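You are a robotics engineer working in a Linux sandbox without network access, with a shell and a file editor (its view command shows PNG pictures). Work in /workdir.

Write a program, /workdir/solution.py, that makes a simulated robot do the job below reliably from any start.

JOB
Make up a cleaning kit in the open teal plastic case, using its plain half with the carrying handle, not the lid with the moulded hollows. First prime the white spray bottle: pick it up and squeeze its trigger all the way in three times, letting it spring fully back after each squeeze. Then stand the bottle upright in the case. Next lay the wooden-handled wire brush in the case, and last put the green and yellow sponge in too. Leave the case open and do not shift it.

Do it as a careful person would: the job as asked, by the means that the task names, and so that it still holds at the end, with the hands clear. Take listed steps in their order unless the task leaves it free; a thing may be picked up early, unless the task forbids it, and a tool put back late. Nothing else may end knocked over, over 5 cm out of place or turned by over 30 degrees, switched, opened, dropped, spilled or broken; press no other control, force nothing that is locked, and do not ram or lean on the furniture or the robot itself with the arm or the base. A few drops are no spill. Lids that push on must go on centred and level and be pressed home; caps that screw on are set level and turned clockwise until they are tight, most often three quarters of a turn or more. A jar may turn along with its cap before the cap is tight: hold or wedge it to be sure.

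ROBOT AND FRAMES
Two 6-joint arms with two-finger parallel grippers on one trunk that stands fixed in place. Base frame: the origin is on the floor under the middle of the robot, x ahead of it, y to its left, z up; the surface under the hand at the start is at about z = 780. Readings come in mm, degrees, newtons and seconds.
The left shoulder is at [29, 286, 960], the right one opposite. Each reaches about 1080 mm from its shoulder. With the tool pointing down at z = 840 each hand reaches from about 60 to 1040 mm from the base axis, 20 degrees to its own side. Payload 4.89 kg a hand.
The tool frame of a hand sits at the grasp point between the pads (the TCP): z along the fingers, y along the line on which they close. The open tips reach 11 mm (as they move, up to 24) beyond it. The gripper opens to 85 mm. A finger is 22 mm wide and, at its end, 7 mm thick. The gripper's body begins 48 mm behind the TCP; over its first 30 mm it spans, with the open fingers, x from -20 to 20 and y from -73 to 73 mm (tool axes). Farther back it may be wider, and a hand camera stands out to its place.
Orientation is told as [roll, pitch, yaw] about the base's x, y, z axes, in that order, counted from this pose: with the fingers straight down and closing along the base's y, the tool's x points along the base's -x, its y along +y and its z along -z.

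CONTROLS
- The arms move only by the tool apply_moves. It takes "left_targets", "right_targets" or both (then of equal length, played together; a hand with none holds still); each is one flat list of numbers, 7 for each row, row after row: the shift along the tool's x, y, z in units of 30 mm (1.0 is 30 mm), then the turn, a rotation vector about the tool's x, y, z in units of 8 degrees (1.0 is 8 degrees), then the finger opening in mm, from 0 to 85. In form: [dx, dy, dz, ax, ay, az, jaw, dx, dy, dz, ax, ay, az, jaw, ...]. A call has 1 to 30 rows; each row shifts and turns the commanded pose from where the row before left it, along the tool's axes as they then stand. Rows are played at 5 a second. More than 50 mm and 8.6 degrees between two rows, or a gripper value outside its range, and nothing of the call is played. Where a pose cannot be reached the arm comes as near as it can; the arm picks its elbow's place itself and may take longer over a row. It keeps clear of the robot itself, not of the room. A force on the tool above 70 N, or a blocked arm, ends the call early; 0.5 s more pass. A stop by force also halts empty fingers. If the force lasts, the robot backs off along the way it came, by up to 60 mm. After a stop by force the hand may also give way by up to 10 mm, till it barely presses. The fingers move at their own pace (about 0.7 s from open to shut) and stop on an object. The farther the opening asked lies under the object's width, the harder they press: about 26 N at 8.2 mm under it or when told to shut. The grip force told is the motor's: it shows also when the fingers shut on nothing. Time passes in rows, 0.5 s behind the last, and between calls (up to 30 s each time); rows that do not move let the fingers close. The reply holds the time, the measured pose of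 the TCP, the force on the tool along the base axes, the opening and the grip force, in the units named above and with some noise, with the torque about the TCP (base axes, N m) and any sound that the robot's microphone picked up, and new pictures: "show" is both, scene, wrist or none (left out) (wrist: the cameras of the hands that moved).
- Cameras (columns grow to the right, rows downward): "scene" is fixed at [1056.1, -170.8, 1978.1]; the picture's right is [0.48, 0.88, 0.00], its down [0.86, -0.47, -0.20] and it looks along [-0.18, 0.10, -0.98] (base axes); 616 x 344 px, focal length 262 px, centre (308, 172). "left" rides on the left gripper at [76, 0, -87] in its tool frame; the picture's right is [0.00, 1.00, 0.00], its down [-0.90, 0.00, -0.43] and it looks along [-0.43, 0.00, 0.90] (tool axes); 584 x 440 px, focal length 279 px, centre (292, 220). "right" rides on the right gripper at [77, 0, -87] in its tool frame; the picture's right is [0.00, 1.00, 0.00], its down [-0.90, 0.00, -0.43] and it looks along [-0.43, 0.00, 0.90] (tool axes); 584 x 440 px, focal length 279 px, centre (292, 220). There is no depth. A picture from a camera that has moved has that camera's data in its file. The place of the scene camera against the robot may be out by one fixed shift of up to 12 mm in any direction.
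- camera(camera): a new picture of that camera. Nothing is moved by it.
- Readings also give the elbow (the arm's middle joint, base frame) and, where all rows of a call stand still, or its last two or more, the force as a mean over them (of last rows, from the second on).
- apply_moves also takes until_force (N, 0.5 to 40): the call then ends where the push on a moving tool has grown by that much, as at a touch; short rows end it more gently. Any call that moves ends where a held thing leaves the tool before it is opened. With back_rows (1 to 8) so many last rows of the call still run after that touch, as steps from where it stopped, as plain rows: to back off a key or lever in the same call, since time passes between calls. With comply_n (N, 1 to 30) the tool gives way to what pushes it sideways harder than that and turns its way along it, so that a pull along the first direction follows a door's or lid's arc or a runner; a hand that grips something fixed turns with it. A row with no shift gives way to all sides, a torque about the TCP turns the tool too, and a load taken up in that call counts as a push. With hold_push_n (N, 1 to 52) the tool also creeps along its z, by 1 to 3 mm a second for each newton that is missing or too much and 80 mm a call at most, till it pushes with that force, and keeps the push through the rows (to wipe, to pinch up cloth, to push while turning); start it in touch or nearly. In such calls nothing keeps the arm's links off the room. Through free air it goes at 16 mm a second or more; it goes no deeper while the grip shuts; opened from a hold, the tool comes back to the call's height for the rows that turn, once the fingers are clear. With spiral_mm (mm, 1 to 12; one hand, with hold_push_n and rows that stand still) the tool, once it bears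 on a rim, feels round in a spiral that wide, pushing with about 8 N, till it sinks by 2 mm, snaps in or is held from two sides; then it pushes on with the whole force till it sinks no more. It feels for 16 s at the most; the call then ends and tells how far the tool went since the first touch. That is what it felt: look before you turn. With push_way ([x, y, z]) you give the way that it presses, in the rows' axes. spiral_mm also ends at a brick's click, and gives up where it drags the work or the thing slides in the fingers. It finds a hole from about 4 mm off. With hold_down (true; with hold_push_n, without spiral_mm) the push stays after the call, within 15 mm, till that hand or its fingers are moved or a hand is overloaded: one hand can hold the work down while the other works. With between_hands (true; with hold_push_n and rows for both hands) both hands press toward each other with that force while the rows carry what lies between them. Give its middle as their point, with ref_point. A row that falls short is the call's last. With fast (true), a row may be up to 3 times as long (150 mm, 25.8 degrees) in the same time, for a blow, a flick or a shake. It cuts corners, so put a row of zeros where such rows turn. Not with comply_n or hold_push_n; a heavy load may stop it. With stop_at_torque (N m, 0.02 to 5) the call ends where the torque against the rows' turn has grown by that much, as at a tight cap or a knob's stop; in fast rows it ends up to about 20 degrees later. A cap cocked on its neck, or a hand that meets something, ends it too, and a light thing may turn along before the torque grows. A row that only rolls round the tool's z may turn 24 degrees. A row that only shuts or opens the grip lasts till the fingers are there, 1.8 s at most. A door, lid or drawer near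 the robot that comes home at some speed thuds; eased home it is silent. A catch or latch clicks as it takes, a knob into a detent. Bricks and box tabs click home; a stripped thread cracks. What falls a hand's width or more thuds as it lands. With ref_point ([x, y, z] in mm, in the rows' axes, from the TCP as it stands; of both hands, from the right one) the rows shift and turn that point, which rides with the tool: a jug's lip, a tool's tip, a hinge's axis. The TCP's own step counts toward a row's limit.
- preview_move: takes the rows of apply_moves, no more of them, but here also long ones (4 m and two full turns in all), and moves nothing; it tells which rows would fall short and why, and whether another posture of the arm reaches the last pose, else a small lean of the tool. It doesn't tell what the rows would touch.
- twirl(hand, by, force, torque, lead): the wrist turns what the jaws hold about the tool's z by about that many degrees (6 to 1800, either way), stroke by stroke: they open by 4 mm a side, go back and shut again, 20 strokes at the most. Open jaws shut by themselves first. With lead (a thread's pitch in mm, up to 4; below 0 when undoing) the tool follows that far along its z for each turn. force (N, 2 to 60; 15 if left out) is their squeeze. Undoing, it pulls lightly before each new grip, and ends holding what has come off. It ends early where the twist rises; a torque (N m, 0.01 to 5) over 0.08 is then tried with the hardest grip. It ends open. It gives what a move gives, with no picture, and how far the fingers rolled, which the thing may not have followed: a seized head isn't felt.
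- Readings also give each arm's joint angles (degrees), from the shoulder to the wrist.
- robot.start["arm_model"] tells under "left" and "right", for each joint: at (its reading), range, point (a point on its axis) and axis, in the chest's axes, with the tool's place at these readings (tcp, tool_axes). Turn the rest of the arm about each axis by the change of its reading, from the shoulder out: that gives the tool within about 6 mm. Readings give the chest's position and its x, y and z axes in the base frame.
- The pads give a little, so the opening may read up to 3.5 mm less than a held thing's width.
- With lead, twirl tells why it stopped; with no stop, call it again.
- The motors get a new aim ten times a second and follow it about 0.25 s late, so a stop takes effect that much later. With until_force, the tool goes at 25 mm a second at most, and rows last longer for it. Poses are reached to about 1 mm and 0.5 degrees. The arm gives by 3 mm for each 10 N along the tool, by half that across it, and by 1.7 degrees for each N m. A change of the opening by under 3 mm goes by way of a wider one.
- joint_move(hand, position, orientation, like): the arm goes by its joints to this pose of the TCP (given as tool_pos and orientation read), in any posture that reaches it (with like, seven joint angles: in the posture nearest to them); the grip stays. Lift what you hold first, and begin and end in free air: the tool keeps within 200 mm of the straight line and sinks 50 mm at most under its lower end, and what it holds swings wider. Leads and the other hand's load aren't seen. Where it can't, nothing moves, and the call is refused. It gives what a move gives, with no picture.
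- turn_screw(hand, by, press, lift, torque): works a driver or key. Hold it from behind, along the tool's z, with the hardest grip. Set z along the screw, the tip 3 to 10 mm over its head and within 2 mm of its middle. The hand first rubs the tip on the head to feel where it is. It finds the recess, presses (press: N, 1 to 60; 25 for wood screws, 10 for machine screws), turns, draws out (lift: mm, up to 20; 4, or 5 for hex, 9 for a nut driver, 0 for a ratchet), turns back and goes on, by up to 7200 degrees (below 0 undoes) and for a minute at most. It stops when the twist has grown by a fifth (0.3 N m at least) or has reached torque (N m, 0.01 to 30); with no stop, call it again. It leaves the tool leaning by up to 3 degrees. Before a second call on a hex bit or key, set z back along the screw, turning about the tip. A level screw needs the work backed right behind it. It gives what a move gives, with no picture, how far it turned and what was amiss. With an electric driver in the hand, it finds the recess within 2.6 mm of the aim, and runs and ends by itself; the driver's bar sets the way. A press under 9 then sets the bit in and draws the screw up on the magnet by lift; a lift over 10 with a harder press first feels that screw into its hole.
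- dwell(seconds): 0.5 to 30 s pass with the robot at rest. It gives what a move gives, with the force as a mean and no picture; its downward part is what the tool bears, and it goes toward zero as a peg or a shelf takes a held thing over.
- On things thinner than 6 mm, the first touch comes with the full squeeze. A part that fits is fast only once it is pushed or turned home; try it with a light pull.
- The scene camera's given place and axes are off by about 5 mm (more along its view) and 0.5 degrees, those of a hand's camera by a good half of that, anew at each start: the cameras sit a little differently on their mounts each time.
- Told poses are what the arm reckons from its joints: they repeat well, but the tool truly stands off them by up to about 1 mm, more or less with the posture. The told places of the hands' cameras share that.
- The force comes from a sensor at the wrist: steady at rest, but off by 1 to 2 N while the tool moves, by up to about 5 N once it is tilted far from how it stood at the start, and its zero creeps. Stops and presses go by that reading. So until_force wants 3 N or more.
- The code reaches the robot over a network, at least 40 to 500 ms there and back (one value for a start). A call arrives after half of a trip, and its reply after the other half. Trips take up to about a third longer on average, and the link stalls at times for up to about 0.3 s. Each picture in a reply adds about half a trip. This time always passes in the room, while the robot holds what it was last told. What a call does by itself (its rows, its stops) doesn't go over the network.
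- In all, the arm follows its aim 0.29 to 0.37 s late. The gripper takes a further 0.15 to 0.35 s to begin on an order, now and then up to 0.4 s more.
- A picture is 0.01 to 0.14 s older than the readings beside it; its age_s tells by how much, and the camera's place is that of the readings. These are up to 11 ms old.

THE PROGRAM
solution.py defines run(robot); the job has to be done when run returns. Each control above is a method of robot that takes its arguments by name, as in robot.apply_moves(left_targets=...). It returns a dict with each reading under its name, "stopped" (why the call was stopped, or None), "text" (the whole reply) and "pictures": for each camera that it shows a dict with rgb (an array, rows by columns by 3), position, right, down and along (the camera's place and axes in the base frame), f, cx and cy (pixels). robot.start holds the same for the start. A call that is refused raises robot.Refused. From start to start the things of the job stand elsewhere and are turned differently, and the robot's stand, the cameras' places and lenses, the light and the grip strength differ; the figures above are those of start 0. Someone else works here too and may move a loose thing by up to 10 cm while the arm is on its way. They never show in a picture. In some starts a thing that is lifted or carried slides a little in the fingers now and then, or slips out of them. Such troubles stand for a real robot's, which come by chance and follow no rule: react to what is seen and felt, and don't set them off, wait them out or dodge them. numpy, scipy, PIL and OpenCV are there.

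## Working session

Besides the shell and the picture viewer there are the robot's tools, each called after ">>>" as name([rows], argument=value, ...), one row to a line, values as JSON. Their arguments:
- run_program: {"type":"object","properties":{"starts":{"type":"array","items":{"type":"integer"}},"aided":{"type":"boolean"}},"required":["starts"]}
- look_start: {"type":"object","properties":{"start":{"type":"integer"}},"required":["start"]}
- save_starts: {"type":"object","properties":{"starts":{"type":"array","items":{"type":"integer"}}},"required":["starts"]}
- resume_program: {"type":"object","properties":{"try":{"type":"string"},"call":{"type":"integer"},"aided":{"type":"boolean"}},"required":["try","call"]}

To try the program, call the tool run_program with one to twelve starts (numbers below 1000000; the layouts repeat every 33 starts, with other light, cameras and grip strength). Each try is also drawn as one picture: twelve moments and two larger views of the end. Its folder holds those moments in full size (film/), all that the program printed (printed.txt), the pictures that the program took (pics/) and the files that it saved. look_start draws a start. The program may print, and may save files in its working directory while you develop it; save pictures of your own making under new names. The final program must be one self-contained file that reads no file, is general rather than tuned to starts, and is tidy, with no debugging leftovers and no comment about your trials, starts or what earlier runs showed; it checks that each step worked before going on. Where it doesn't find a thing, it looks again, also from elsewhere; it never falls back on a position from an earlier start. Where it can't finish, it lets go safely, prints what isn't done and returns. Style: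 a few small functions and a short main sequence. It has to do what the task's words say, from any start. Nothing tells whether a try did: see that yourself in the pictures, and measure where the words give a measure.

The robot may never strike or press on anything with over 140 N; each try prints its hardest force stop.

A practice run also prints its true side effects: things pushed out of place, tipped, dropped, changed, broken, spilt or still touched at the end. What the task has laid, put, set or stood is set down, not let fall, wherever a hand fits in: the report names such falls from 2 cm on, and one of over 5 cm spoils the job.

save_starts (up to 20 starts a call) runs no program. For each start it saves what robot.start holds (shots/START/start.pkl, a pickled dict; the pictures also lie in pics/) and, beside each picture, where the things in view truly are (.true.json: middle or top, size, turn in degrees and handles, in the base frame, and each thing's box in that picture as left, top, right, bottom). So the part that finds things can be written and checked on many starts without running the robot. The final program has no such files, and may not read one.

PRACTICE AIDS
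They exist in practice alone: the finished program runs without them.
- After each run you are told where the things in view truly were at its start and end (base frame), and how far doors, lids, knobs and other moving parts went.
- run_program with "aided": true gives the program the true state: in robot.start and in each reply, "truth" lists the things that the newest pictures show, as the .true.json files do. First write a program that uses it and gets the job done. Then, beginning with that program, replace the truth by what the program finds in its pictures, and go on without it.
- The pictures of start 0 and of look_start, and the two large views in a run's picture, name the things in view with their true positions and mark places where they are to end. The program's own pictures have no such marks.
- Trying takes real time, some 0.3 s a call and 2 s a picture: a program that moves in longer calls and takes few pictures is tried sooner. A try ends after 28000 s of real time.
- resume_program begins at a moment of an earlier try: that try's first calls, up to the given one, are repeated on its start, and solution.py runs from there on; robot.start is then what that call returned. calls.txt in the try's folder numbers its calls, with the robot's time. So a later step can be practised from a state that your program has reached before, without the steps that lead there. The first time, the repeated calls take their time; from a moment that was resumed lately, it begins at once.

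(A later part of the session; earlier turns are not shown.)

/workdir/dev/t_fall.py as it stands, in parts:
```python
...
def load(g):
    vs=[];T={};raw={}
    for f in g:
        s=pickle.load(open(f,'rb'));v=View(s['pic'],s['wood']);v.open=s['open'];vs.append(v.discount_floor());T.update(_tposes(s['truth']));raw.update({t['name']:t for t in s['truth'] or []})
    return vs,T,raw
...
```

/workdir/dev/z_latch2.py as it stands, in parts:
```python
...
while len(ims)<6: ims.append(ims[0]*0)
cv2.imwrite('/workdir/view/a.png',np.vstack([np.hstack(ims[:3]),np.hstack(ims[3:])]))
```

>>> run_program(starts=[145,146,147,148,149,150,151,152,153,154,155,156])

```text
start 145: the program ran to its end; ended at 684 s after 250 calls; force stops 0; side effects: none; picture: runs/021_start145/film.png
truly, at the start (base frame, mm): spray bottle middle [635.0, 0.0, 915.0], turned -180.0 degrees; spray bottle trigger middle [671.0, 0.0, 1005.0], turned to -0.0 degrees (shut 0.0, open 20.0); teal tool case top [851.0, -249.0, 788.0], turned -112.0 degrees; wire brush middle [589.0, 238.0, 800.0], turned 50.0 degrees; sponge middle [728.0, 134.0, 796.0]; tool case middle [819.0, -237.0, 816.0], turned -109.0 degrees; tester test key middle [849.0, 286.0, 852.0], slid to -0.0 (shut 0.0, open 2.0); tester run key middle [916.0, 220.0, 852.0], slid to -0.0 (shut 0.0, open 2.0); steel surface plate middle [417.0, 35.0, 786.0], turned -45.0 degrees
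truly, at the end (base frame, mm): spray bottle middle [873.0, -318.0, 923.0], turned -109.0 degrees; spray bottle trigger middle [885.0, -283.0, 1013.0], turned to -0.0 degrees (shut 0.0, open 20.0); teal tool case top [851.0, -249.0, 788.0], turned -112.0 degrees; wire brush middle [673.0, 67.0, 794.0], turned 34.0 degrees; sponge middle [762.0, 62.0, 796.0]; tool case middle [819.0, -237.0, 816.0], turned -109.0 degrees; steel surface plate middle [417.0, 35.0, 786.0], turned -45.0 degrees; tester test key middle [849.0, 286.0, 852.0], slid to -0.0 (shut 0.0, open 2.0); tester run key middle [916.0, 220.0, 852.0], slid to -0.0 (shut 0.0, open 2.0)
truly, parts that move: spray bottle trigger turns from 0 (shut) to 20 (open) degrees: -0 at the start, -0 to 20 on the way, -0 at the end; tester test key slides from 0 (shut) to 2 (open) mm: -0 at the start, -0 to -0 on the way, -0 at the end; tester run key slides from 0 (shut) to 2 (open) mm: -0 at the start, -0 to -0 on the way, -0 at the end; tool case lid turns from 0 (shut) to 175 (open) degrees: 175 at the start, 175 to 175 on the way, 175 at the end; inner tool case latch turns from 0 (shut) to 100 (open) degrees: 17 at the start, 17 to 17 on the way, 17 at the end; outer tool case latch turns from 0 (shut) to 100 (open) degrees: 17 at the start, 17 to 17 on the way, 17 at the end
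Setback: the brush is no longer between the fingers.
Setback: the brush is no longer between the fingers.
Setback: the fingers did not close properly on the brush.
Setback: the brush is not where it was expected.
Setback: the fingers did not close properly on the brush.
Setback: the brush is not where it was expected.
Setback: the fingers did not close properly on the brush.
Setback: the fingers did not close properly on the brush.
Setback: the fingers did not close properly on the brush.
Setback: the fingers did not close properly on the brush.
Setback: the fingers did not close properly on the brush.
Setback: the fingers did not close properly on the brush.
Not finished: 3 of 3 squeezes made; not packed: brush, sponge.

start 146: the program ran to its end; ended at 224 s after 85 calls; force stops 0; side effects: none; picture: runs/021_start146/film.png
truly, at the start (base frame, mm): spray bottle middle [803.0, -74.0, 915.0], turned -137.0 degrees; teal tool case top [954.0, -391.0, 788.0], turned 138.0 degrees; wire brush middle [556.0, 237.0, 800.0], turned -157.0 degrees; sponge middle [728.0, 134.0, 796.0]; tool case middle [976.0, -364.0, 816.0], turned 141.0 degrees; steel surface plate middle [417.0, 35.0, 786.0], turned -45.0 degrees; inner tool case latch middle [614.0, -609.0, 894.0], turned to 17.0 degrees (shut 0.0, open 100.0); tester test key middle [849.0, 286.0, 852.0], slid to -0.0 (shut 0.0, open 2.0); tool case lid middle [806.0, -574.0, 816.0], turned to 175.0 degrees (shut 0.0, open 175.0); tester run key middle [916.0, 220.0, 852.0], slid to -0.0 (shut 0.0, open 2.0)
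truly, at the end (base frame, mm): spray bottle middle [1011.0, -464.0, 923.0], turned -159.0 degrees; spray bottle trigger middle [1046.0, -451.0, 1013.0], turned to -0.0 degrees (shut 0.0, open 20.0); teal tool case top [954.0, -391.0, 788.0], turned 138.0 degrees; wire brush middle [986.0, -354.0, 808.0], turned 149.0 degrees; sponge middle [892.0, -387.0, 804.0]; tool case middle [976.0, -364.0, 816.0], turned 141.0 degrees; inner tool case latch middle [614.0, -609.0, 894.0], turned to 17.0 degrees (shut 0.0, open 100.0)
truly, parts that move: inner tool case latch turns from 0 (shut) to 100 (open) degrees: 17 at the start, 17 to 17 on the way, 17 at the end; tester test key slides from 0 (shut) to 2 (open) mm: -0 at the start, -0 to -0 on the way, -0 at the end; tool case lid turns from 0 (shut) to 175 (open) degrees: 175 at the start, 175 to 175 on the way, 175 at the end; tester run key slides from 0 (shut) to 2 (open) mm: -0 at the start, -0 to -0 on the way, -0 at the end; spray bottle trigger turns from 0 (shut) to 20 (open) degrees: -0 at the start, -0 to 20 on the way, -0 at the end; outer tool case latch turns from 0 (shut) to 100 (open) degrees: 17 at the start, 17 to 17 on the way, 17 at the end; carton end flap turns from -70 (shut) to 40 (open) degrees: -0.1 at the start, -0.1 to -0.1 on the way, -0.1 at the end; carton bottom flap turns from -100 (shut) to 30 (open) degrees: 0.1 at the start, 0.1 to 0.1 on the way, 0.1 at the end
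The bottle is primed and the kit is packed.

start 147: the program ran to its end; ended at 274 s after 103 calls; force stops 0; side effects: none; picture: runs/021_start147/film.png
truly, at the start (base frame, mm): spray bottle middle [814.0, 98.0, 915.0], turned -11.0 degrees; spray bottle trigger middle [779.0, 106.0, 1005.0], turned to -0.0 degrees (shut 0.0, open 20.0); teal tool case top [902.0, -271.0, 788.0], turned -36.0 degrees; wire brush middle [511.0, 224.0, 800.0], turned -40.0 degrees; sponge middle [693.0, 170.0, 796.0]; tool case middle [883.0, -300.0, 816.0], turned -33.0 degrees; steel surface plate middle [382.0, 71.0, 786.0], turned -45.0 degrees; tester test key middle [814.0, 322.0, 852.0], slid to -0.0 (shut 0.0, open 2.0); tester run key middle [880.0, 255.0, 852.0], slid to -0.0 (shut 0.0, open 2.0)
truly, at the end (base frame, mm): spray bottle middle [846.0, -186.0, 923.0], turned 147.0 degrees; spray bottle trigger middle [877.0, -206.0, 1013.0], turned to -0.0 degrees (shut 0.0, open 20.0); teal tool case top [902.0, -271.0, 788.0], turned -36.0 degrees; wire brush middle [884.0, -301.0, 808.0], turned -41.0 degrees; sponge middle [970.0, -274.0, 804.0]; tool case middle [883.0, -300.0, 816.0], turned -33.0 degrees
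truly, parts that move: spray bottle trigger turns from 0 (shut) to 20 (open) degrees: -0 at the start, -0 to 20 on the way, -0 at the end; tester test key slides from 0 (shut) to 2 (open) mm: -0 at the start, -0 to -0 on the way, -0 at the end; tester run key slides from 0 (shut) to 2 (open) mm: -0 at the start, -0 to -0 on the way, -0 at the end; outer tool case latch turns from 0 (shut) to 100 (open) degrees: 17 at the start, 17 to 17 on the way, 17 at the end; tool case lid turns from 0 (shut) to 175 (open) degrees: 175 at the start, 175 to 175 on the way, 175 at the end; inner tool case latch turns from 0 (shut) to 100 (open) degrees: 17 at the start, 17 to 17 on the way, 17 at the end; carton bottom flap turns from -100 (shut) to 30 (open) degrees: 0.1 at the start, 0.1 to 0.1 on the way, 0.1 at the end
The bottle is primed and the kit is packed.

start 148: the program ran to its end; ended at 316 s after 110 calls; force stops 0; side effects: none; picture: runs/021_start148/film.png
truly, at the start (base frame, mm): spray bottle middle [591.0, 28.0, 915.0], turned -79.0 degrees; spray bottle trigger middle [584.0, 64.0, 1005.0], turned to -0.0 degrees (shut 0.0, open 20.0); teal tool case top [864.0, -321.0, 788.0], turned 124.0 degrees; wire brush middle [634.0, 346.0, 800.0], turned 16.0 degrees; sponge middle [693.0, 170.0, 796.0]; tool case middle [892.0, -300.0, 816.0], turned 127.0 degrees; inner tool case latch middle [482.0, -451.0, 894.0], turned to 17.0 degrees (shut 0.0, open 100.0); steel surface plate middle [382.0, 71.0, 786.0], turned -45.0 degrees; tester test key middle [814.0, 322.0, 852.0], slid to -0.0 (shut 0.0, open 2.0); tool case lid middle [677.0, -463.0, 816.0], turned to 175.0 degrees (shut 0.0, open 175.0)
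truly, at the end (base frame, mm): spray bottle middle [884.0, -405.0, 923.0], turned 127.0 degrees; teal tool case top [864.0, -321.0, 788.0], turned 124.0 degrees; wire brush middle [896.0, -296.0, 808.0], turned -53.0 degrees; sponge middle [801.0, -293.0, 804.0]; tool case middle [892.0, -300.0, 816.0], turned 127.0 degrees; inner tool case latch middle [482.0, -451.0, 894.0], turned to 17.0 degrees (shut 0.0, open 100.0); outer tool case latch middle [637.0, -655.0, 894.0], turned to 17.0 degrees (shut 0.0, open 100.0)
truly, parts that move: spray bottle trigger turns from 0 (shut) to 20 (open) degrees: -0 at the start, -0 to 20 on the way, -0 at the end; inner tool case latch turns from 0 (shut) to 100 (open) degrees: 17 at the start, 17 to 17 on the way, 17 at the end; tester test key slides from 0 (shut) to 2 (open) mm: -0 at the start, -0 to -0 on the way, -0 at the end; tool case lid turns from 0 (shut) to 175 (open) degrees: 175 at the start, 175 to 175 on the way, 175 at the end; tester run key slides from 0 (shut) to 2 (open) mm: -0 at the start, -0 to -0 on the way, -0 at the end; outer tool case latch turns from 0 (shut) to 100 (open) degrees: 17 at the start, 17 to 17 on the way, 17 at the end
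Setback: the brush is no longer between the fingers.
The bottle is primed and the kit is packed.

start 149: the program ran to its end; ended at 285 s after 108 calls; force stops 0; side effects: none; picture: runs/021_start149/film.png
truly, at the start (base frame, mm): spray bottle middle [1030.0, -2.0, 915.0], turned -62.0 degrees; spray bottle trigger middle [1012.0, 30.0, 1005.0], turned to -0.0 degrees (shut 0.0, open 20.0); teal tool case top [865.0, -276.0, 788.0], turned 51.0 degrees; wire brush middle [663.0, 273.0, 800.0], turned 180.0 degrees; sponge middle [764.0, 99.0, 796.0]; tool case middle [893.0, -297.0, 816.0], turned 54.0 degrees; outer tool case latch middle [480.0, -154.0, 894.0], turned to 17.0 degrees (shut 0.0, open 100.0); inner tool case latch middle [632.0, 53.0, 894.0], turned to 17.0 degrees (shut 0.0, open 100.0); tool case lid middle [676.0, -137.0, 816.0], turned to 175.0 degrees (shut 0.0, open 175.0); steel surface plate middle [453.0, 0.0, 786.0], turned -45.0 degrees
truly, at the end (base frame, mm): spray bottle middle [879.0, -214.0, 923.0], turned -126.0 degrees; spray bottle trigger middle [900.0, -184.0, 1013.0], turned to -0.0 degrees (shut 0.0, open 20.0); teal tool case top [865.0, -276.0, 788.0], turned 51.0 degrees; wire brush middle [892.0, -305.0, 808.0], turned -126.0 degrees; sponge middle [790.0, -320.0, 804.0]; tool case middle [893.0, -297.0, 816.0], turned 54.0 degrees
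truly, parts that move: spray bottle trigger turns from 0 (shut) to 20 (open) degrees: -0 at the start, -0 to 20 on the way, -0 at the end; outer tool case latch turns from 0 (shut) to 100 (open) degrees: 17 at the start, 17 to 17 on the way, 17 at the end; inner tool case latch turns from 0 (shut) to 100 (open) degrees: 17 at the start, 17 to 17 on the way, 17 at the end; tool case lid turns from 0 (shut) to 175 (open) degrees: 175 at the start, 175 to 175 on the way, 175 at the end; tester run key slides from 0 (shut) to 2 (open) mm: -0 at the start, -0 to -0 on the way, -0 at the end; tester test key slides from 0 (shut) to 2 (open) mm: -0 at the start, -0 to -0 on the way, -0 at the end
The bottle is primed and the kit is packed.

start 150: the program ran to its end; ended at 512 s after 220 calls; force stops 0; side effects: spray tipped; wire brush on the floor; picture: runs/021_start150/film.png
truly, at the start (base frame, mm): spray bottle middle [1007.0, 31.0, 915.0], turned 130.0 degrees; teal tool case top [898.0, -377.0, 788.0], turned -125.0 degrees; wire brush middle [637.0, 316.0, 800.0], turned -113.0 degrees; sponge middle [728.0, 134.0, 796.0]; tool case middle [869.0, -359.0, 816.0], turned -122.0 degrees; steel surface plate middle [417.0, 35.0, 786.0], turned -45.0 degrees
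truly, at the end (base frame, mm): spray bottle middle [621.0, 32.0, 807.0], turned 39.0 degrees; spray bottle trigger middle [535.0, 79.0, 805.0], turned to -0.0 degrees (shut 0.0, open 20.0); teal tool case top [898.0, -377.0, 788.0], turned -125.0 degrees; wire brush middle [513.0, 626.0, 18.0], turned -81.0 degrees; sponge middle [730.0, 133.0, 796.0]; tool case middle [869.0, -359.0, 816.0], turned -122.0 degrees
truly, parts that move: spray bottle trigger turns from 0 (shut) to 20 (open) degrees: -0 at the start, -0 to -0 on the way, -0 at the end; tester run key slides from 0 (shut) to 2 (open) mm: -0 at the start, -0 to -0 on the way, -0 at the end; tester test key slides from 0 (shut) to 2 (open) mm: -0 at the start, -0 to -0 on the way, -0 at the end
Setback: the bottle is no longer between the fingers.
Setback: the bottle is no longer between the fingers.
Setback: cannot see the brush.
Setback: cannot see the brush.
Setback: cannot see the brush.
Setback: cannot see the brush.
Setback: cannot see the brush.
Setback: cannot see the brush.
Setback: cannot see the brush.
Setback: cannot see the brush.
Setback: cannot see the brush.
Setback: cannot see the brush.
Not finished: 0 of 3 squeezes made; not packed: bottle, brush, sponge.

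start 151: the program ran to its end; ended at 332 s after 109 calls; force stops 0; side effects: none; picture: runs/021_start151/film.png
truly, at the start (base frame, mm): spray bottle middle [701.0, -41.0, 915.0], turned 87.0 degrees; spray bottle trigger middle [698.0, -78.0, 1005.0], turned to -0.0 degrees (shut 0.0, open 20.0); teal tool case top [1055.0, -346.0, 788.0], turned -21.0 degrees; wire brush middle [611.0, 168.0, 800.0], turned -55.0 degrees; sponge middle [799.0, 134.0, 796.0]; tool case middle [1044.0, -379.0, 816.0], turned -18.0 degrees; steel surface plate middle [488.0, 35.0, 786.0], turned -45.0 degrees
truly, at the end (base frame, mm): spray bottle middle [985.0, -264.0, 923.0], turned 163.0 degrees; spray bottle trigger middle [1020.0, -275.0, 1013.0], turned to -0.0 degrees (shut 0.0, open 20.0); teal tool case top [1055.0, -346.0, 788.0], turned -21.0 degrees; wire brush middle [1038.0, -389.0, 808.0], turned -25.0 degrees; sponge middle [1113.0, -343.0, 804.0]; tool case middle [1044.0, -379.0, 816.0], turned -18.0 degrees
truly, parts that move: spray bottle trigger turns from 0 (shut) to 20 (open) degrees: -0 at the start, -0 to 20 on the way, -0 at the end; outer tool case latch turns from 0 (shut) to 100 (open) degrees: 17 at the start, 17 to 17 on the way, 17 at the end; tester run key slides from 0 (shut) to 2 (open) mm: -0 at the start, -0 to -0 on the way, -0 at the end; tester test key slides from 0 (shut) to 2 (open) mm: -0 at the start, -0 to -0 on the way, -0 at the end; tool case lid turns from 0 (shut) to 175 (open) degrees: 175 at the start, 175 to 175 on the way, 175 at the end; inner tool case latch turns from 0 (shut) to 100 (open) degrees: 17 at the start, 17 to 17 on the way, 17 at the end
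The bottle is primed and the kit is packed.

start 152: the program ran to its end; ended at 780 s after 250 calls; force stops 0; side effects: none; picture: runs/021_start152/film.png
truly, at the start (base frame, mm): spray bottle middle [876.0, 41.0, 915.0], turned -22.0 degrees; spray bottle trigger middle [843.0, 56.0, 1005.0], turned to -0.0 degrees (shut 0.0, open 20.0); teal tool case top [962.0, -317.0, 788.0], turned -47.0 degrees; wire brush middle [683.0, 309.0, 800.0], turned -106.0 degrees; sponge middle [764.0, 99.0, 796.0]; tool case middle [938.0, -342.0, 816.0], turned -43.0 degrees; tester test key middle [884.0, 251.0, 852.0], slid to -0.0 (shut 0.0, open 2.0); steel surface plate middle [453.0, 0.0, 786.0], turned -45.0 degrees; tester run key middle [951.0, 185.0, 852.0], slid to -0.0 (shut 0.0, open 2.0)
truly, at the end (base frame, mm): spray bottle middle [909.0, -215.0, 923.0], turned -133.0 degrees; spray bottle trigger middle [934.0, -188.0, 1013.0], turned to -0.0 degrees (shut 0.0, open 20.0); teal tool case top [962.0, -317.0, 788.0], turned -47.0 degrees; wire brush middle [723.0, 304.0, 798.0], turned -124.0 degrees; sponge middle [764.0, 99.0, 796.0]; tool case middle [938.0, -342.0, 816.0], turned -43.0 degrees
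truly, parts that move: spray bottle trigger turns from 0 (shut) to 20 (open) degrees: -0 at the start, -0 to 20 on the way, -0 at the end; tester test key slides from 0 (shut) to 2 (open) mm: -0 at the start, -0 to -0 on the way, -0 at the end; tester run key slides from 0 (shut) to 2 (open) mm: -0 at the start, -0 to -0 on the way, -0 at the end; outer tool case latch turns from 0 (shut) to 100 (open) degrees: 17 at the start, 17 to 17 on the way, 17 at the end; tool case lid turns from 0 (shut) to 175 (open) degrees: 175 at the start, 175 to 175 on the way, 175 at the end; inner tool case latch turns from 0 (shut) to 100 (open) degrees: 17 at the start, 17 to 17 on the way, 17 at the end; grinder switch slides from 0 (shut) to 12 (open) mm: 0 at the start, 0 to 0 on the way, 0 at the end
Setback: the brush is no longer between the fingers.
Setback: no room to get the brush into the case.
Setback: the brush is not where it was expected.
Setback: the fingers met something on the way down to the brush.
Setback: the brush is not where it was expected.
Setback: no room to get the brush into the case.
Setback: the fingers met something on the way down to the brush.
Setback: the fingers met something on the way down to the brush.
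Setback: the fingers met something on the way down to the brush.
Setback: the fingers met something on the way down to the brush.
Setback: the fingers met something on the way down to the brush.
Setback: no room to get the brush into the case.
Not finished: 3 of 3 squeezes made; not packed: brush, sponge.

start 153: the program ran to its end; ended at 256 s after 101 calls; force stops 0; side effects: none; picture: runs/021_start153/film.png
truly, at the start (base frame, mm): spray bottle middle [842.0, -105.0, 915.0], turned -59.0 degrees; teal tool case top [985.0, -386.0, 788.0], turned 129.0 degrees; wire brush middle [664.0, 409.0, 800.0], turned 39.0 degrees; sponge middle [728.0, 134.0, 796.0]; tool case middle [1011.0, -362.0, 816.0], turned 132.0 degrees; inner tool case latch middle [615.0, -547.0, 894.0], turned to 17.0 degrees (shut 0.0, open 100.0); steel surface plate middle [417.0, 35.0, 786.0], turned -45.0 degrees; tester test key middle [849.0, 286.0, 852.0], slid to -0.0 (shut 0.0, open 2.0); tester run key middle [916.0, 220.0, 852.0], slid to -0.0 (shut 0.0, open 2.0)
truly, at the end (base frame, mm): spray bottle middle [1029.0, -468.0, 923.0], turned -168.0 degrees; spray bottle trigger middle [1064.0, -460.0, 1013.0], turned to -0.0 degrees (shut 0.0, open 20.0); teal tool case top [985.0, -386.0, 788.0], turned 129.0 degrees; wire brush middle [1029.0, -364.0, 808.0], turned -40.0 degrees; sponge middle [925.0, -373.0, 804.0]; tool case middle [1011.0, -362.0, 816.0], turned 132.0 degrees; inner tool case latch middle [615.0, -547.0, 894.0], turned to 17.0 degrees (shut 0.0, open 100.0)
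truly, parts that move: inner tool case latch turns from 0 (shut) to 100 (open) degrees: 17 at the start, 17 to 17 on the way, 17 at the end; tester test key slides from 0 (shut) to 2 (open) mm: -0 at the start, -0 to -0 on the way, -0 at the end; tester run key slides from 0 (shut) to 2 (open) mm: -0 at the start, -0 to -0 on the way, -0 at the end; spray bottle trigger turns from 0 (shut) to 20 (open) degrees: -0 at the start, -0 to 20 on the way, -0 at the end; tool case lid turns from 0 (shut) to 175 (open) degrees: 175 at the start, 175 to 175 on the way, 175 at the end; outer tool case latch turns from 0 (shut) to 100 (open) degrees: 17 at the start, 17 to 17 on the way, 17 at the end
The bottle is primed and the kit is packed.

start 154: the program ran to its end; ended at 263 s after 99 calls; force stops 0; side effects: none; picture: runs/021_start154/film.png
truly, at the start (base frame, mm): spray bottle middle [1002.0, 141.0, 915.0], turned -154.0 degrees; spray bottle trigger middle [1035.0, 157.0, 1005.0], turned to -0.0 degrees (shut 0.0, open 20.0); teal tool case top [878.0, -321.0, 788.0], turned 127.0 degrees; wire brush middle [525.0, 218.0, 800.0], turned -171.0 degrees; sponge middle [728.0, 135.0, 796.0]; tool case middle [905.0, -298.0, 816.0], turned 131.0 degrees; inner tool case latch middle [504.0, -472.0, 894.0], turned to 17.0 degrees (shut 0.0, open 100.0); tool case lid middle [699.0, -473.0, 816.0], turned to 175.0 degrees (shut 0.0, open 175.0); steel surface plate middle [417.0, 36.0, 786.0], turned -45.0 degrees; tester test key middle [849.0, 287.0, 852.0], slid to -0.0 (shut 0.0, open 2.0); tester run key middle [916.0, 220.0, 852.0], slid to -0.0 (shut 0.0, open 2.0); outer tool case latch middle [670.0, -667.0, 894.0], turned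 to 17.0 degrees (shut 0.0, open 100.0)
truly, at the end (base frame, mm): spray bottle middle [902.0, -408.0, 923.0], turned 130.0 degrees; spray bottle trigger middle [925.0, -436.0, 1013.0], turned to -0.0 degrees (shut 0.0, open 20.0); teal tool case top [878.0, -321.0, 788.0], turned 127.0 degrees; wire brush middle [906.0, -292.0, 808.0], turned 130.0 degrees; sponge middle [814.0, -296.0, 804.0]; tool case middle [905.0, -298.0, 816.0], turned 131.0 degrees; inner tool case latch middle [504.0, -472.0, 894.0], turned to 17.0 degrees (shut 0.0, open 100.0); outer tool case latch middle [670.0, -667.0, 894.0], turned to 17.0 degrees (shut 0.0, open 100.0)
truly, parts that move: spray bottle trigger turns from 0 (shut) to 20 (open) degrees: -0 at the start, -0 to 20 on the way, -0 at the end; inner tool case latch turns from 0 (shut) to 100 (open) degrees: 17 at the start, 17 to 17 on the way, 17 at the end; tool case lid turns from 0 (shut) to 175 (open) degrees: 175 at the start, 175 to 175 on the way, 175 at the end; tester test key slides from 0 (shut) to 2 (open) mm: -0 at the start, -0 to -0 on the way, -0 at the end; tester run key slides from 0 (shut) to 2 (open) mm: -0 at the start, -0 to -0 on the way, -0 at the end; outer tool case latch turns from 0 (shut) to 100 (open) degrees: 17 at the start, 17 to 17 on the way, 17 at the end; grinder collet turns from 0 (shut) to 360 (open) degrees: 0 at the start, 0 to 0 on the way, 0 at the end; grinder switch slides from 0 (shut) to 12 (open) mm: 0 at the start, 0 to 0 on the way, 0 at the end
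The bottle is primed and the kit is packed.

start 155: the program ran to its end; ended at 279 s after 102 calls; force stops 0; side effects: none; picture: runs/021_start155/film.png
truly, at the start (base frame, mm): spray bottle middle [788.0, 4.0, 915.0], turned -31.0 degrees; spray bottle trigger middle [757.0, 23.0, 1005.0], turned to -0.0 degrees (shut 0.0, open 20.0); teal tool case top [845.0, -378.0, 788.0], turned 124.0 degrees; wire brush middle [564.0, 9.0, 800.0], turned 44.0 degrees; sponge middle [728.0, 135.0, 796.0]; tool case middle [873.0, -357.0, 816.0], turned 127.0 degrees; inner tool case latch middle [463.0, -508.0, 894.0], turned to 17.0 degrees (shut 0.0, open 100.0); steel surface plate middle [417.0, 36.0, 786.0], turned -45.0 degrees; tester test key middle [849.0, 287.0, 852.0], slid to -0.0 (shut 0.0, open 2.0); tool case lid middle [658.0, -520.0, 816.0], turned to 175.0 degrees (shut 0.0, open 175.0)
truly, at the end (base frame, mm): spray bottle middle [866.0, -463.0, 923.0], turned -68.0 degrees; spray bottle trigger middle [852.0, -429.0, 1013.0], turned to -0.0 degrees (shut 0.0, open 20.0); teal tool case top [845.0, -378.0, 788.0], turned 124.0 degrees; wire brush middle [872.0, -351.0, 808.0], turned 127.0 degrees; sponge middle [783.0, -349.0, 804.0]; tool case middle [873.0, -357.0, 816.0], turned 127.0 degrees; inner tool case latch middle [463.0, -508.0, 894.0], turned to 17.0 degrees (shut 0.0, open 100.0); outer tool case latch middle [618.0, -712.0, 894.0], turned to 17.0 degrees (shut 0.0, open 100.0); tool case lid middle [658.0, -520.0, 816.0], turned to 175.0 degrees (shut 0.0, open 175.0)
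truly, parts that move: spray bottle trigger turns from 0 (shut) to 20 (open) degrees: -0 at the start, -0 to 20 on the way, -0 at the end; inner tool case latch turns from 0 (shut) to 100 (open) degrees: 17 at the start, 17 to 17 on the way, 17 at the end; tester test key slides from 0 (shut) to 2 (open) mm: -0 at the start, -0 to -0 on the way, -0 at the end; tool case lid turns from 0 (shut) to 175 (open) degrees: 175 at the start, 175 to 175 on the way, 175 at the end; tester run key slides from 0 (shut) to 2 (open) mm: -0 at the start, -0 to -0 on the way, -0 at the end; outer tool case latch turns from 0 (shut) to 100 (open) degrees: 17 at the start, 17 to 17 on the way, 17 at the end
The bottle is primed and the kit is packed.

start 156: the program ran to its end; ended at 273 s after 106 calls; force stops 0; side effects: none; picture: runs/021_start156/film.png
truly, at the start (base frame, mm): spray bottle middle [708.0, 39.0, 915.0], turned 110.0 degrees; teal tool case top [986.0, -264.0, 788.0], turned -103.0 degrees; wire brush middle [770.0, 354.0, 800.0], turned 49.0 degrees; sponge middle [764.0, 170.0, 796.0]; tool case middle [951.0, -259.0, 816.0], turned -100.0 degrees; steel surface plate middle [453.0, 71.0, 786.0], turned -45.0 degrees; tester test key middle [885.0, 322.0, 852.0], slid to -0.0 (shut 0.0, open 2.0)
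truly, at the end (base frame, mm): spray bottle middle [1022.0, -199.0, 923.0], turned -174.0 degrees; spray bottle trigger middle [1058.0, -196.0, 1013.0], turned to -0.0 degrees (shut 0.0, open 20.0); wire brush middle [936.0, -261.0, 808.0], turned 89.0 degrees; sponge middle [1017.0, -321.0, 804.0]; tool case middle [951.0, -259.0, 816.0], turned -100.0 degrees
truly, parts that move: tester test key slides from 0 (shut) to 2 (open) mm: -0 at the start, -0 to -0 on the way, -0 at the end; spray bottle trigger turns from 0 (shut) to 20 (open) degrees: -0 at the start, -0 to 20 on the way, -0 at the end; tester run key slides from 0 (shut) to 2 (open) mm: -0 at the start, -0 to -0 on the way, -0 at the end; tool case lid turns from 0 (shut) to 175 (open) degrees: 175 at the start, 175 to 175 on the way, 175 at the end; outer tool case latch turns from 0 (shut) to 100 (open) degrees: 17 at the start, 17 to 17 on the way, 17 at the end; inner tool case latch turns from 0 (shut) to 100 (open) degrees: 17 at the start, 17 to 17 on the way, 17 at the end
The bottle is primed and the kit is packed.
```

View /workdir/runs/021_start145/film.png

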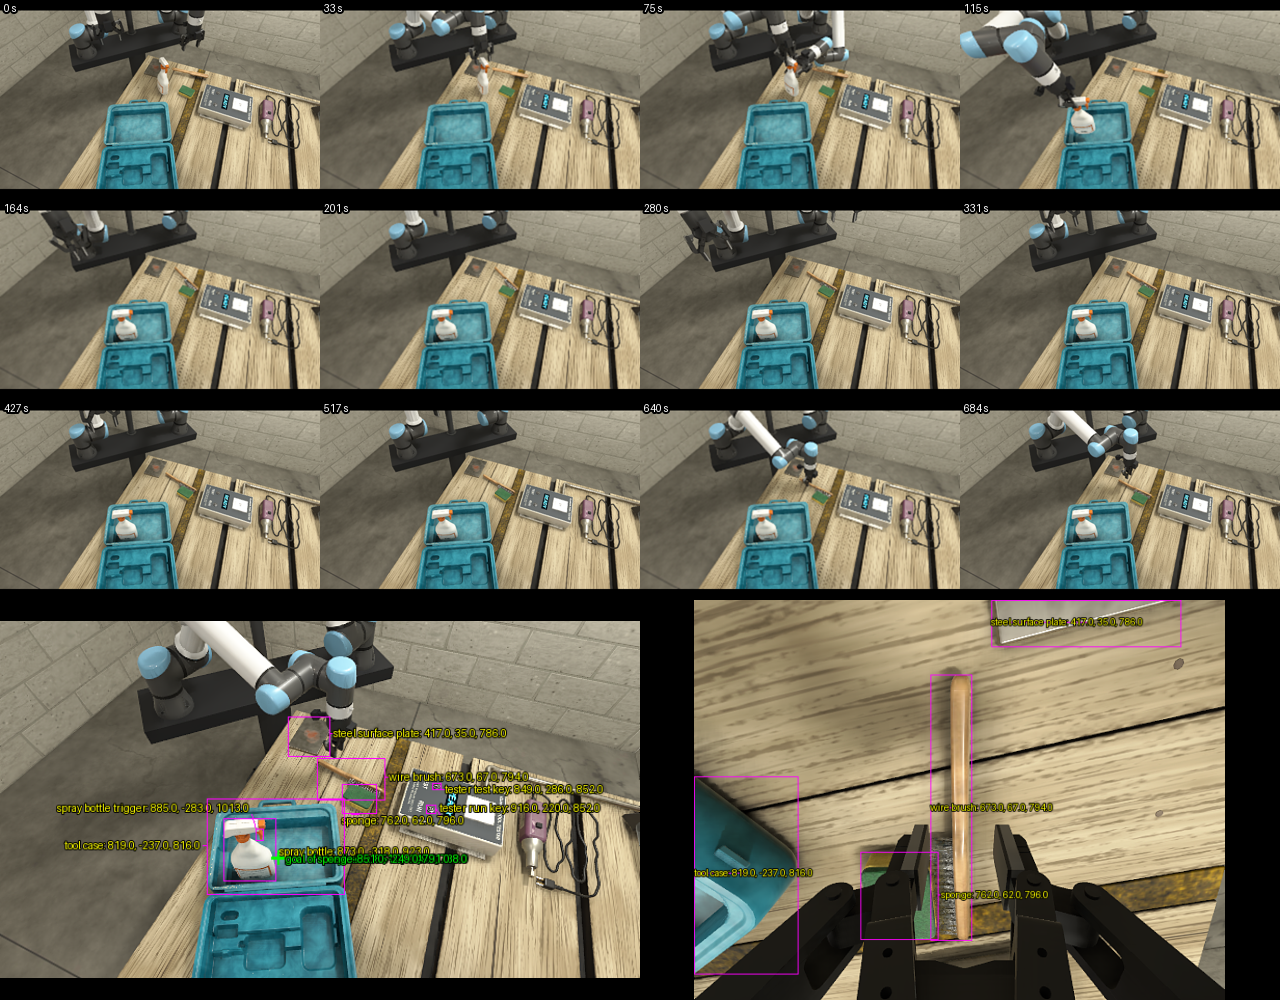

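View /workdir/runs/021_start150/film.png

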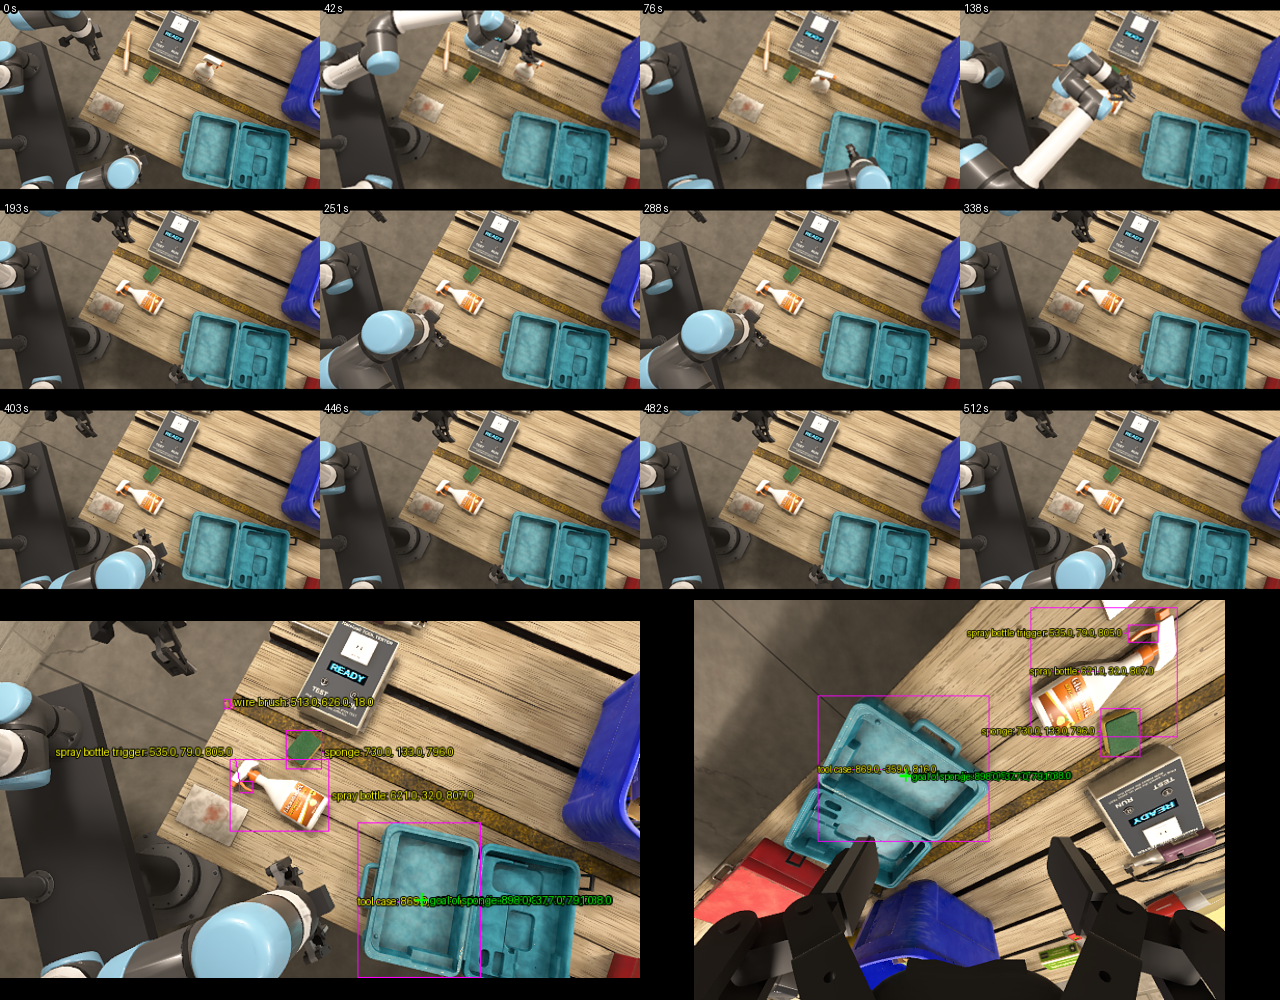

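View /workdir/runs/021_start152/film.png

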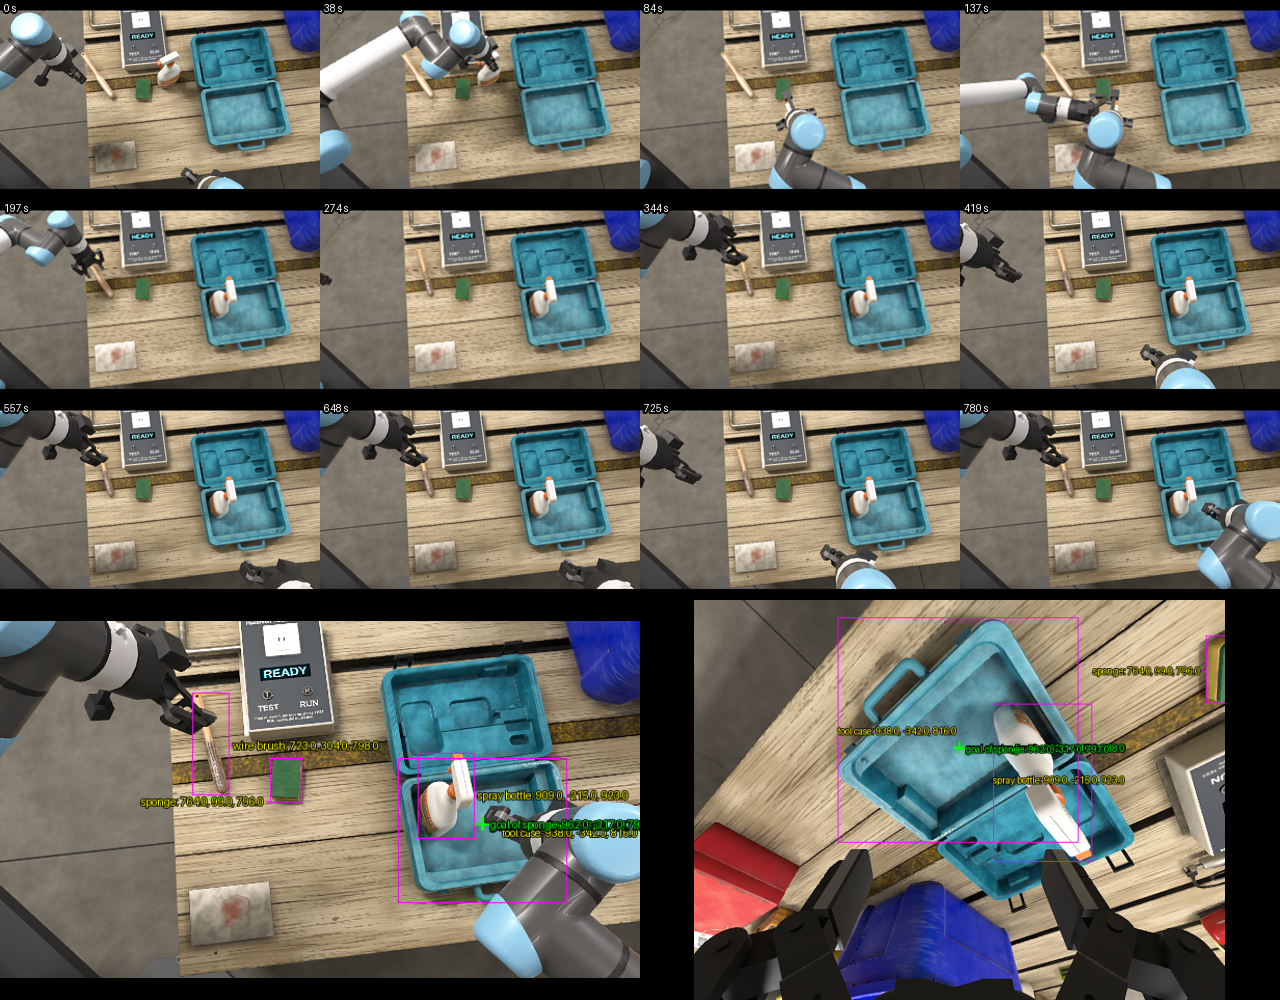

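```bash
cd /workdir; ls runs/021_start145/pics | head -80 | tr '\n' ' '; head -70 runs/021_start150/calls.txt | tr '\n' ';'; cat runs/021_start150/pics/$(ls runs/021_start150/pics | grep json | sed -n 4p) | head -c 600
```

```text
000_left.json 000_left.png 000_right.json 000_right.png 000_scene.json 000_scene.png 004_left.json 004_left.png 005_right.json 005_right.png 006_scene.json 006_scene.png 008_right.json 008_right.png 012_right.json 012_right.png 022_left.json 022_left.png 033_left.json 033_left.png 044_left.json 044_left.png 055_left.json 055_left.png 066_right.json 066_right.png 070_right.json 070_right.png 086_left.json 086_left.png 087_right.json 087_right.png 088_scene.json 088_scene.png 090_right.json 090_right.png 094_left.json 094_left.png 095_right.json 095_right.png 096_scene.json 096_scene.png 100_right.json 100_right.png 113_left.json 113_left.png 114_right.json 114_right.png 115_scene.json 115_scene.png 117_right.json 117_right.png 121_right.json 121_right.png 131_left.json 131_left.png 132_right.json 132_right.png 133_scene.json 133_scene.png 135_right.json 135_right.png 139_right.json 139_right.png 146_left.json 146_left.png 147_right.json 147_right.png 148_scene.json 148_scene.png 150_right.json 150_right.png 153_left.json 153_left.png 154_right.json 154_right.png 155_scene.json 155_scene.png 159_right.json 159_right.png 1 3.9 s apply_moves;2 6.5 s apply_moves;3 6.6 s camera;4 6.9 s camera;5 7.1 s camera;6 11.4 s apply_moves;7 11.5 s camera;8 16.5 s apply_moves;9 18.8 s apply_moves;10 18.8 s camera;11 19.1 s camera;12 19.3 s camera;13 37.0 s apply_moves;14 40.8 s apply_moves;15 40.9 s camera;16 42.2 s apply_moves;17 47.2 s apply_moves;18 49.2 s apply_moves;19 50.9 s apply_moves;20 54.5 s apply_moves;21 56.1 s dwell;22 57.6 s apply_moves;23 60.0 s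 apply_moves;24 64.7 s apply_moves;25 66.3 s apply_moves;26 69.9 s apply_moves;27 70.0 s camera;28 70.2 s camera;29 70.5 s camera;30 75.5 s apply_moves;31 75.6 s camera;32 87.0 s apply_moves;33 90.1 s apply_moves;34 90.2 s camera;35 90.4 s camera;36 90.7 s camera;37 112.0 s apply_moves;38 118.9 s apply_moves;39 121.1 s apply_moves;40 121.2 s camera;41 122.6 s apply_moves;42 127.5 s apply_moves;43 129.2 s apply_moves;44 130.8 s apply_moves;45 138.1 s apply_moves;46 139.7 s dwell;47 141.3 s apply_moves;48 143.7 s apply_moves;49 150.5 s apply_moves;50 151.5 s apply_moves;51 153.3 s apply_moves;52 157.3 s apply_moves;53 157.4 s camera;54 157.6 s camera;55 157.9 s camera;56 161.7 s apply_moves;57 161.7 s camera;58 173.6 s apply_moves;59 177.7 s apply_moves;60 177.7 s camera;61 178.0 s camera;62 178.2 s camera;63 182.3 s apply_moves;64 184.6 s apply_moves;65 184.6 s camera;66 184.9 s camera;67 185.1 s camera;68 190.4 s apply_moves;69 192.6 s apply_moves;70 192.7 s camera;{"position": [467.8, 228.7, 1368.1], "right": [0.0912, 0.9958, 0.0007], "down": [0.7884, -0.0726, 0.6108], "along": [0.6083, -0.0552, -0.7918], "f": 279.2, "cx": 292.0, "cy": 220.0, "age_s": 0.104}
```

```bash
cd /workdir; cat > dev/pv.py <<'E'
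import sys,cv2,numpy as np
ims=[]
for a in sys.argv[2:]:
    im=cv2.imread(f'/workdir/runs/{sys.argv[1]}/{a}' if '/' in a else f'/workdir/runs/{sys.argv[1]}/pics/{a}.png')
    if 'scene' not in a and '/' not in a: im=im[::-1,::-1].copy()
    k=min(584/im.shape[1],440/im.shape[0]);im=cv2.resize(im,None,fx=k,fy=k);c=np.zeros((440,584,3),np.uint8);c[:im.shape[0],:im.shape[1]]=im
    cv2.putText(c,a,(5,20),0,.6,(0,255,255),2);ims.append(c)
n=3 if len(ims)>4 else 2
while len(ims)%n:ims.append(ims[0]*0)
cv2.imwrite('/workdir/view/a.png',np.vstack([np.hstack(ims[i:i+n]) for i in range(0,len(ims),n)]))
E
ls runs/021_start150/film runs/021_start150/pics | grep -v json | head -40 | tr '\n' ' '; python3 dev/pv.py 021_start150 016_left 029_scene 039_right 041_right film/$(ls runs/021_start150/film | sed -n 4p) 056_scene 2>&1 | tail -1
```

```text
runs/021_start150/film: 00_0s.png 01_42s.png 02_76s.png 03_138s.png 04_193s.png 05_251s.png 06_288s.png 07_338s.png 08_403s.png 09_446s.png 10_482s.png 11_512s.png  runs/021_start150/pics: 000_left.png 000_right.png 000_scene.png 004_left.png 005_right.png 006_scene.png 008_right.png 012_left.png 013_right.png 014_scene.png 018_left.png 035_left.png 036_right.png 037_scene.png 040_right.png 044_left.png 045_right.png 046_scene.png 052_right.png 068_left.png 069_right.png 070_scene.png 072_right.png 076_left.png 077_right.png TypeError: 'NoneType' object is not subscriptable
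```

```bash
cd /workdir; python3 dev/pv.py 021_start150 018_left 044_left 046_scene 052_right film/03_138s.png 070_scene; python3 - <<'E'
import json
for n in ('018_left','044_left','052_right','069_right'):print(n,json.load(open(f'/workdir/runs/021_start150/pics/{n}.json')))
E
```

```text
018_left {'position': [901.6, 89.9, 1121.9], 'right': [0.4903, 0.8715, -0.0058], 'down': [0.2196, -0.1171, 0.9685], 'along': [0.8434, -0.4761, -0.2488], 'f': 279.2, 'cx': 292.0, 'cy': 220.0, 'age_s': 0.113}
044_left {'position': [468.9, 228.6, 1368.4], 'right': [0.0895, 0.996, 0.0015], 'down': [0.7918, -0.072, 0.6065], 'along': [0.6042, -0.0531, -0.7951], 'f': 279.2, 'cx': 292.0, 'cy': 220.0, 'age_s': 0.114}
052_right {'position': [823.0, 34.7, 1235.0], 'right': [-0.6371, -0.7708, -0.0024], 'down': [-0.6357, 0.5272, -0.5639], 'along': [0.4359, -0.3577, -0.8259], 'f': 279.2, 'cx': 292.0, 'cy': 220.0, 'age_s': 0.119}
069_right {'position': [607.8, -423.2, 1325.3], 'right': [-0.4241, 0.9056, -0.0076], 'down': [0.6315, 0.3017, 0.7143], 'along': [0.6492, 0.2981, -0.6998], 'f': 279.2, 'cx': 292.0, 'cy': 220.0, 'age_s': 0.105}
```

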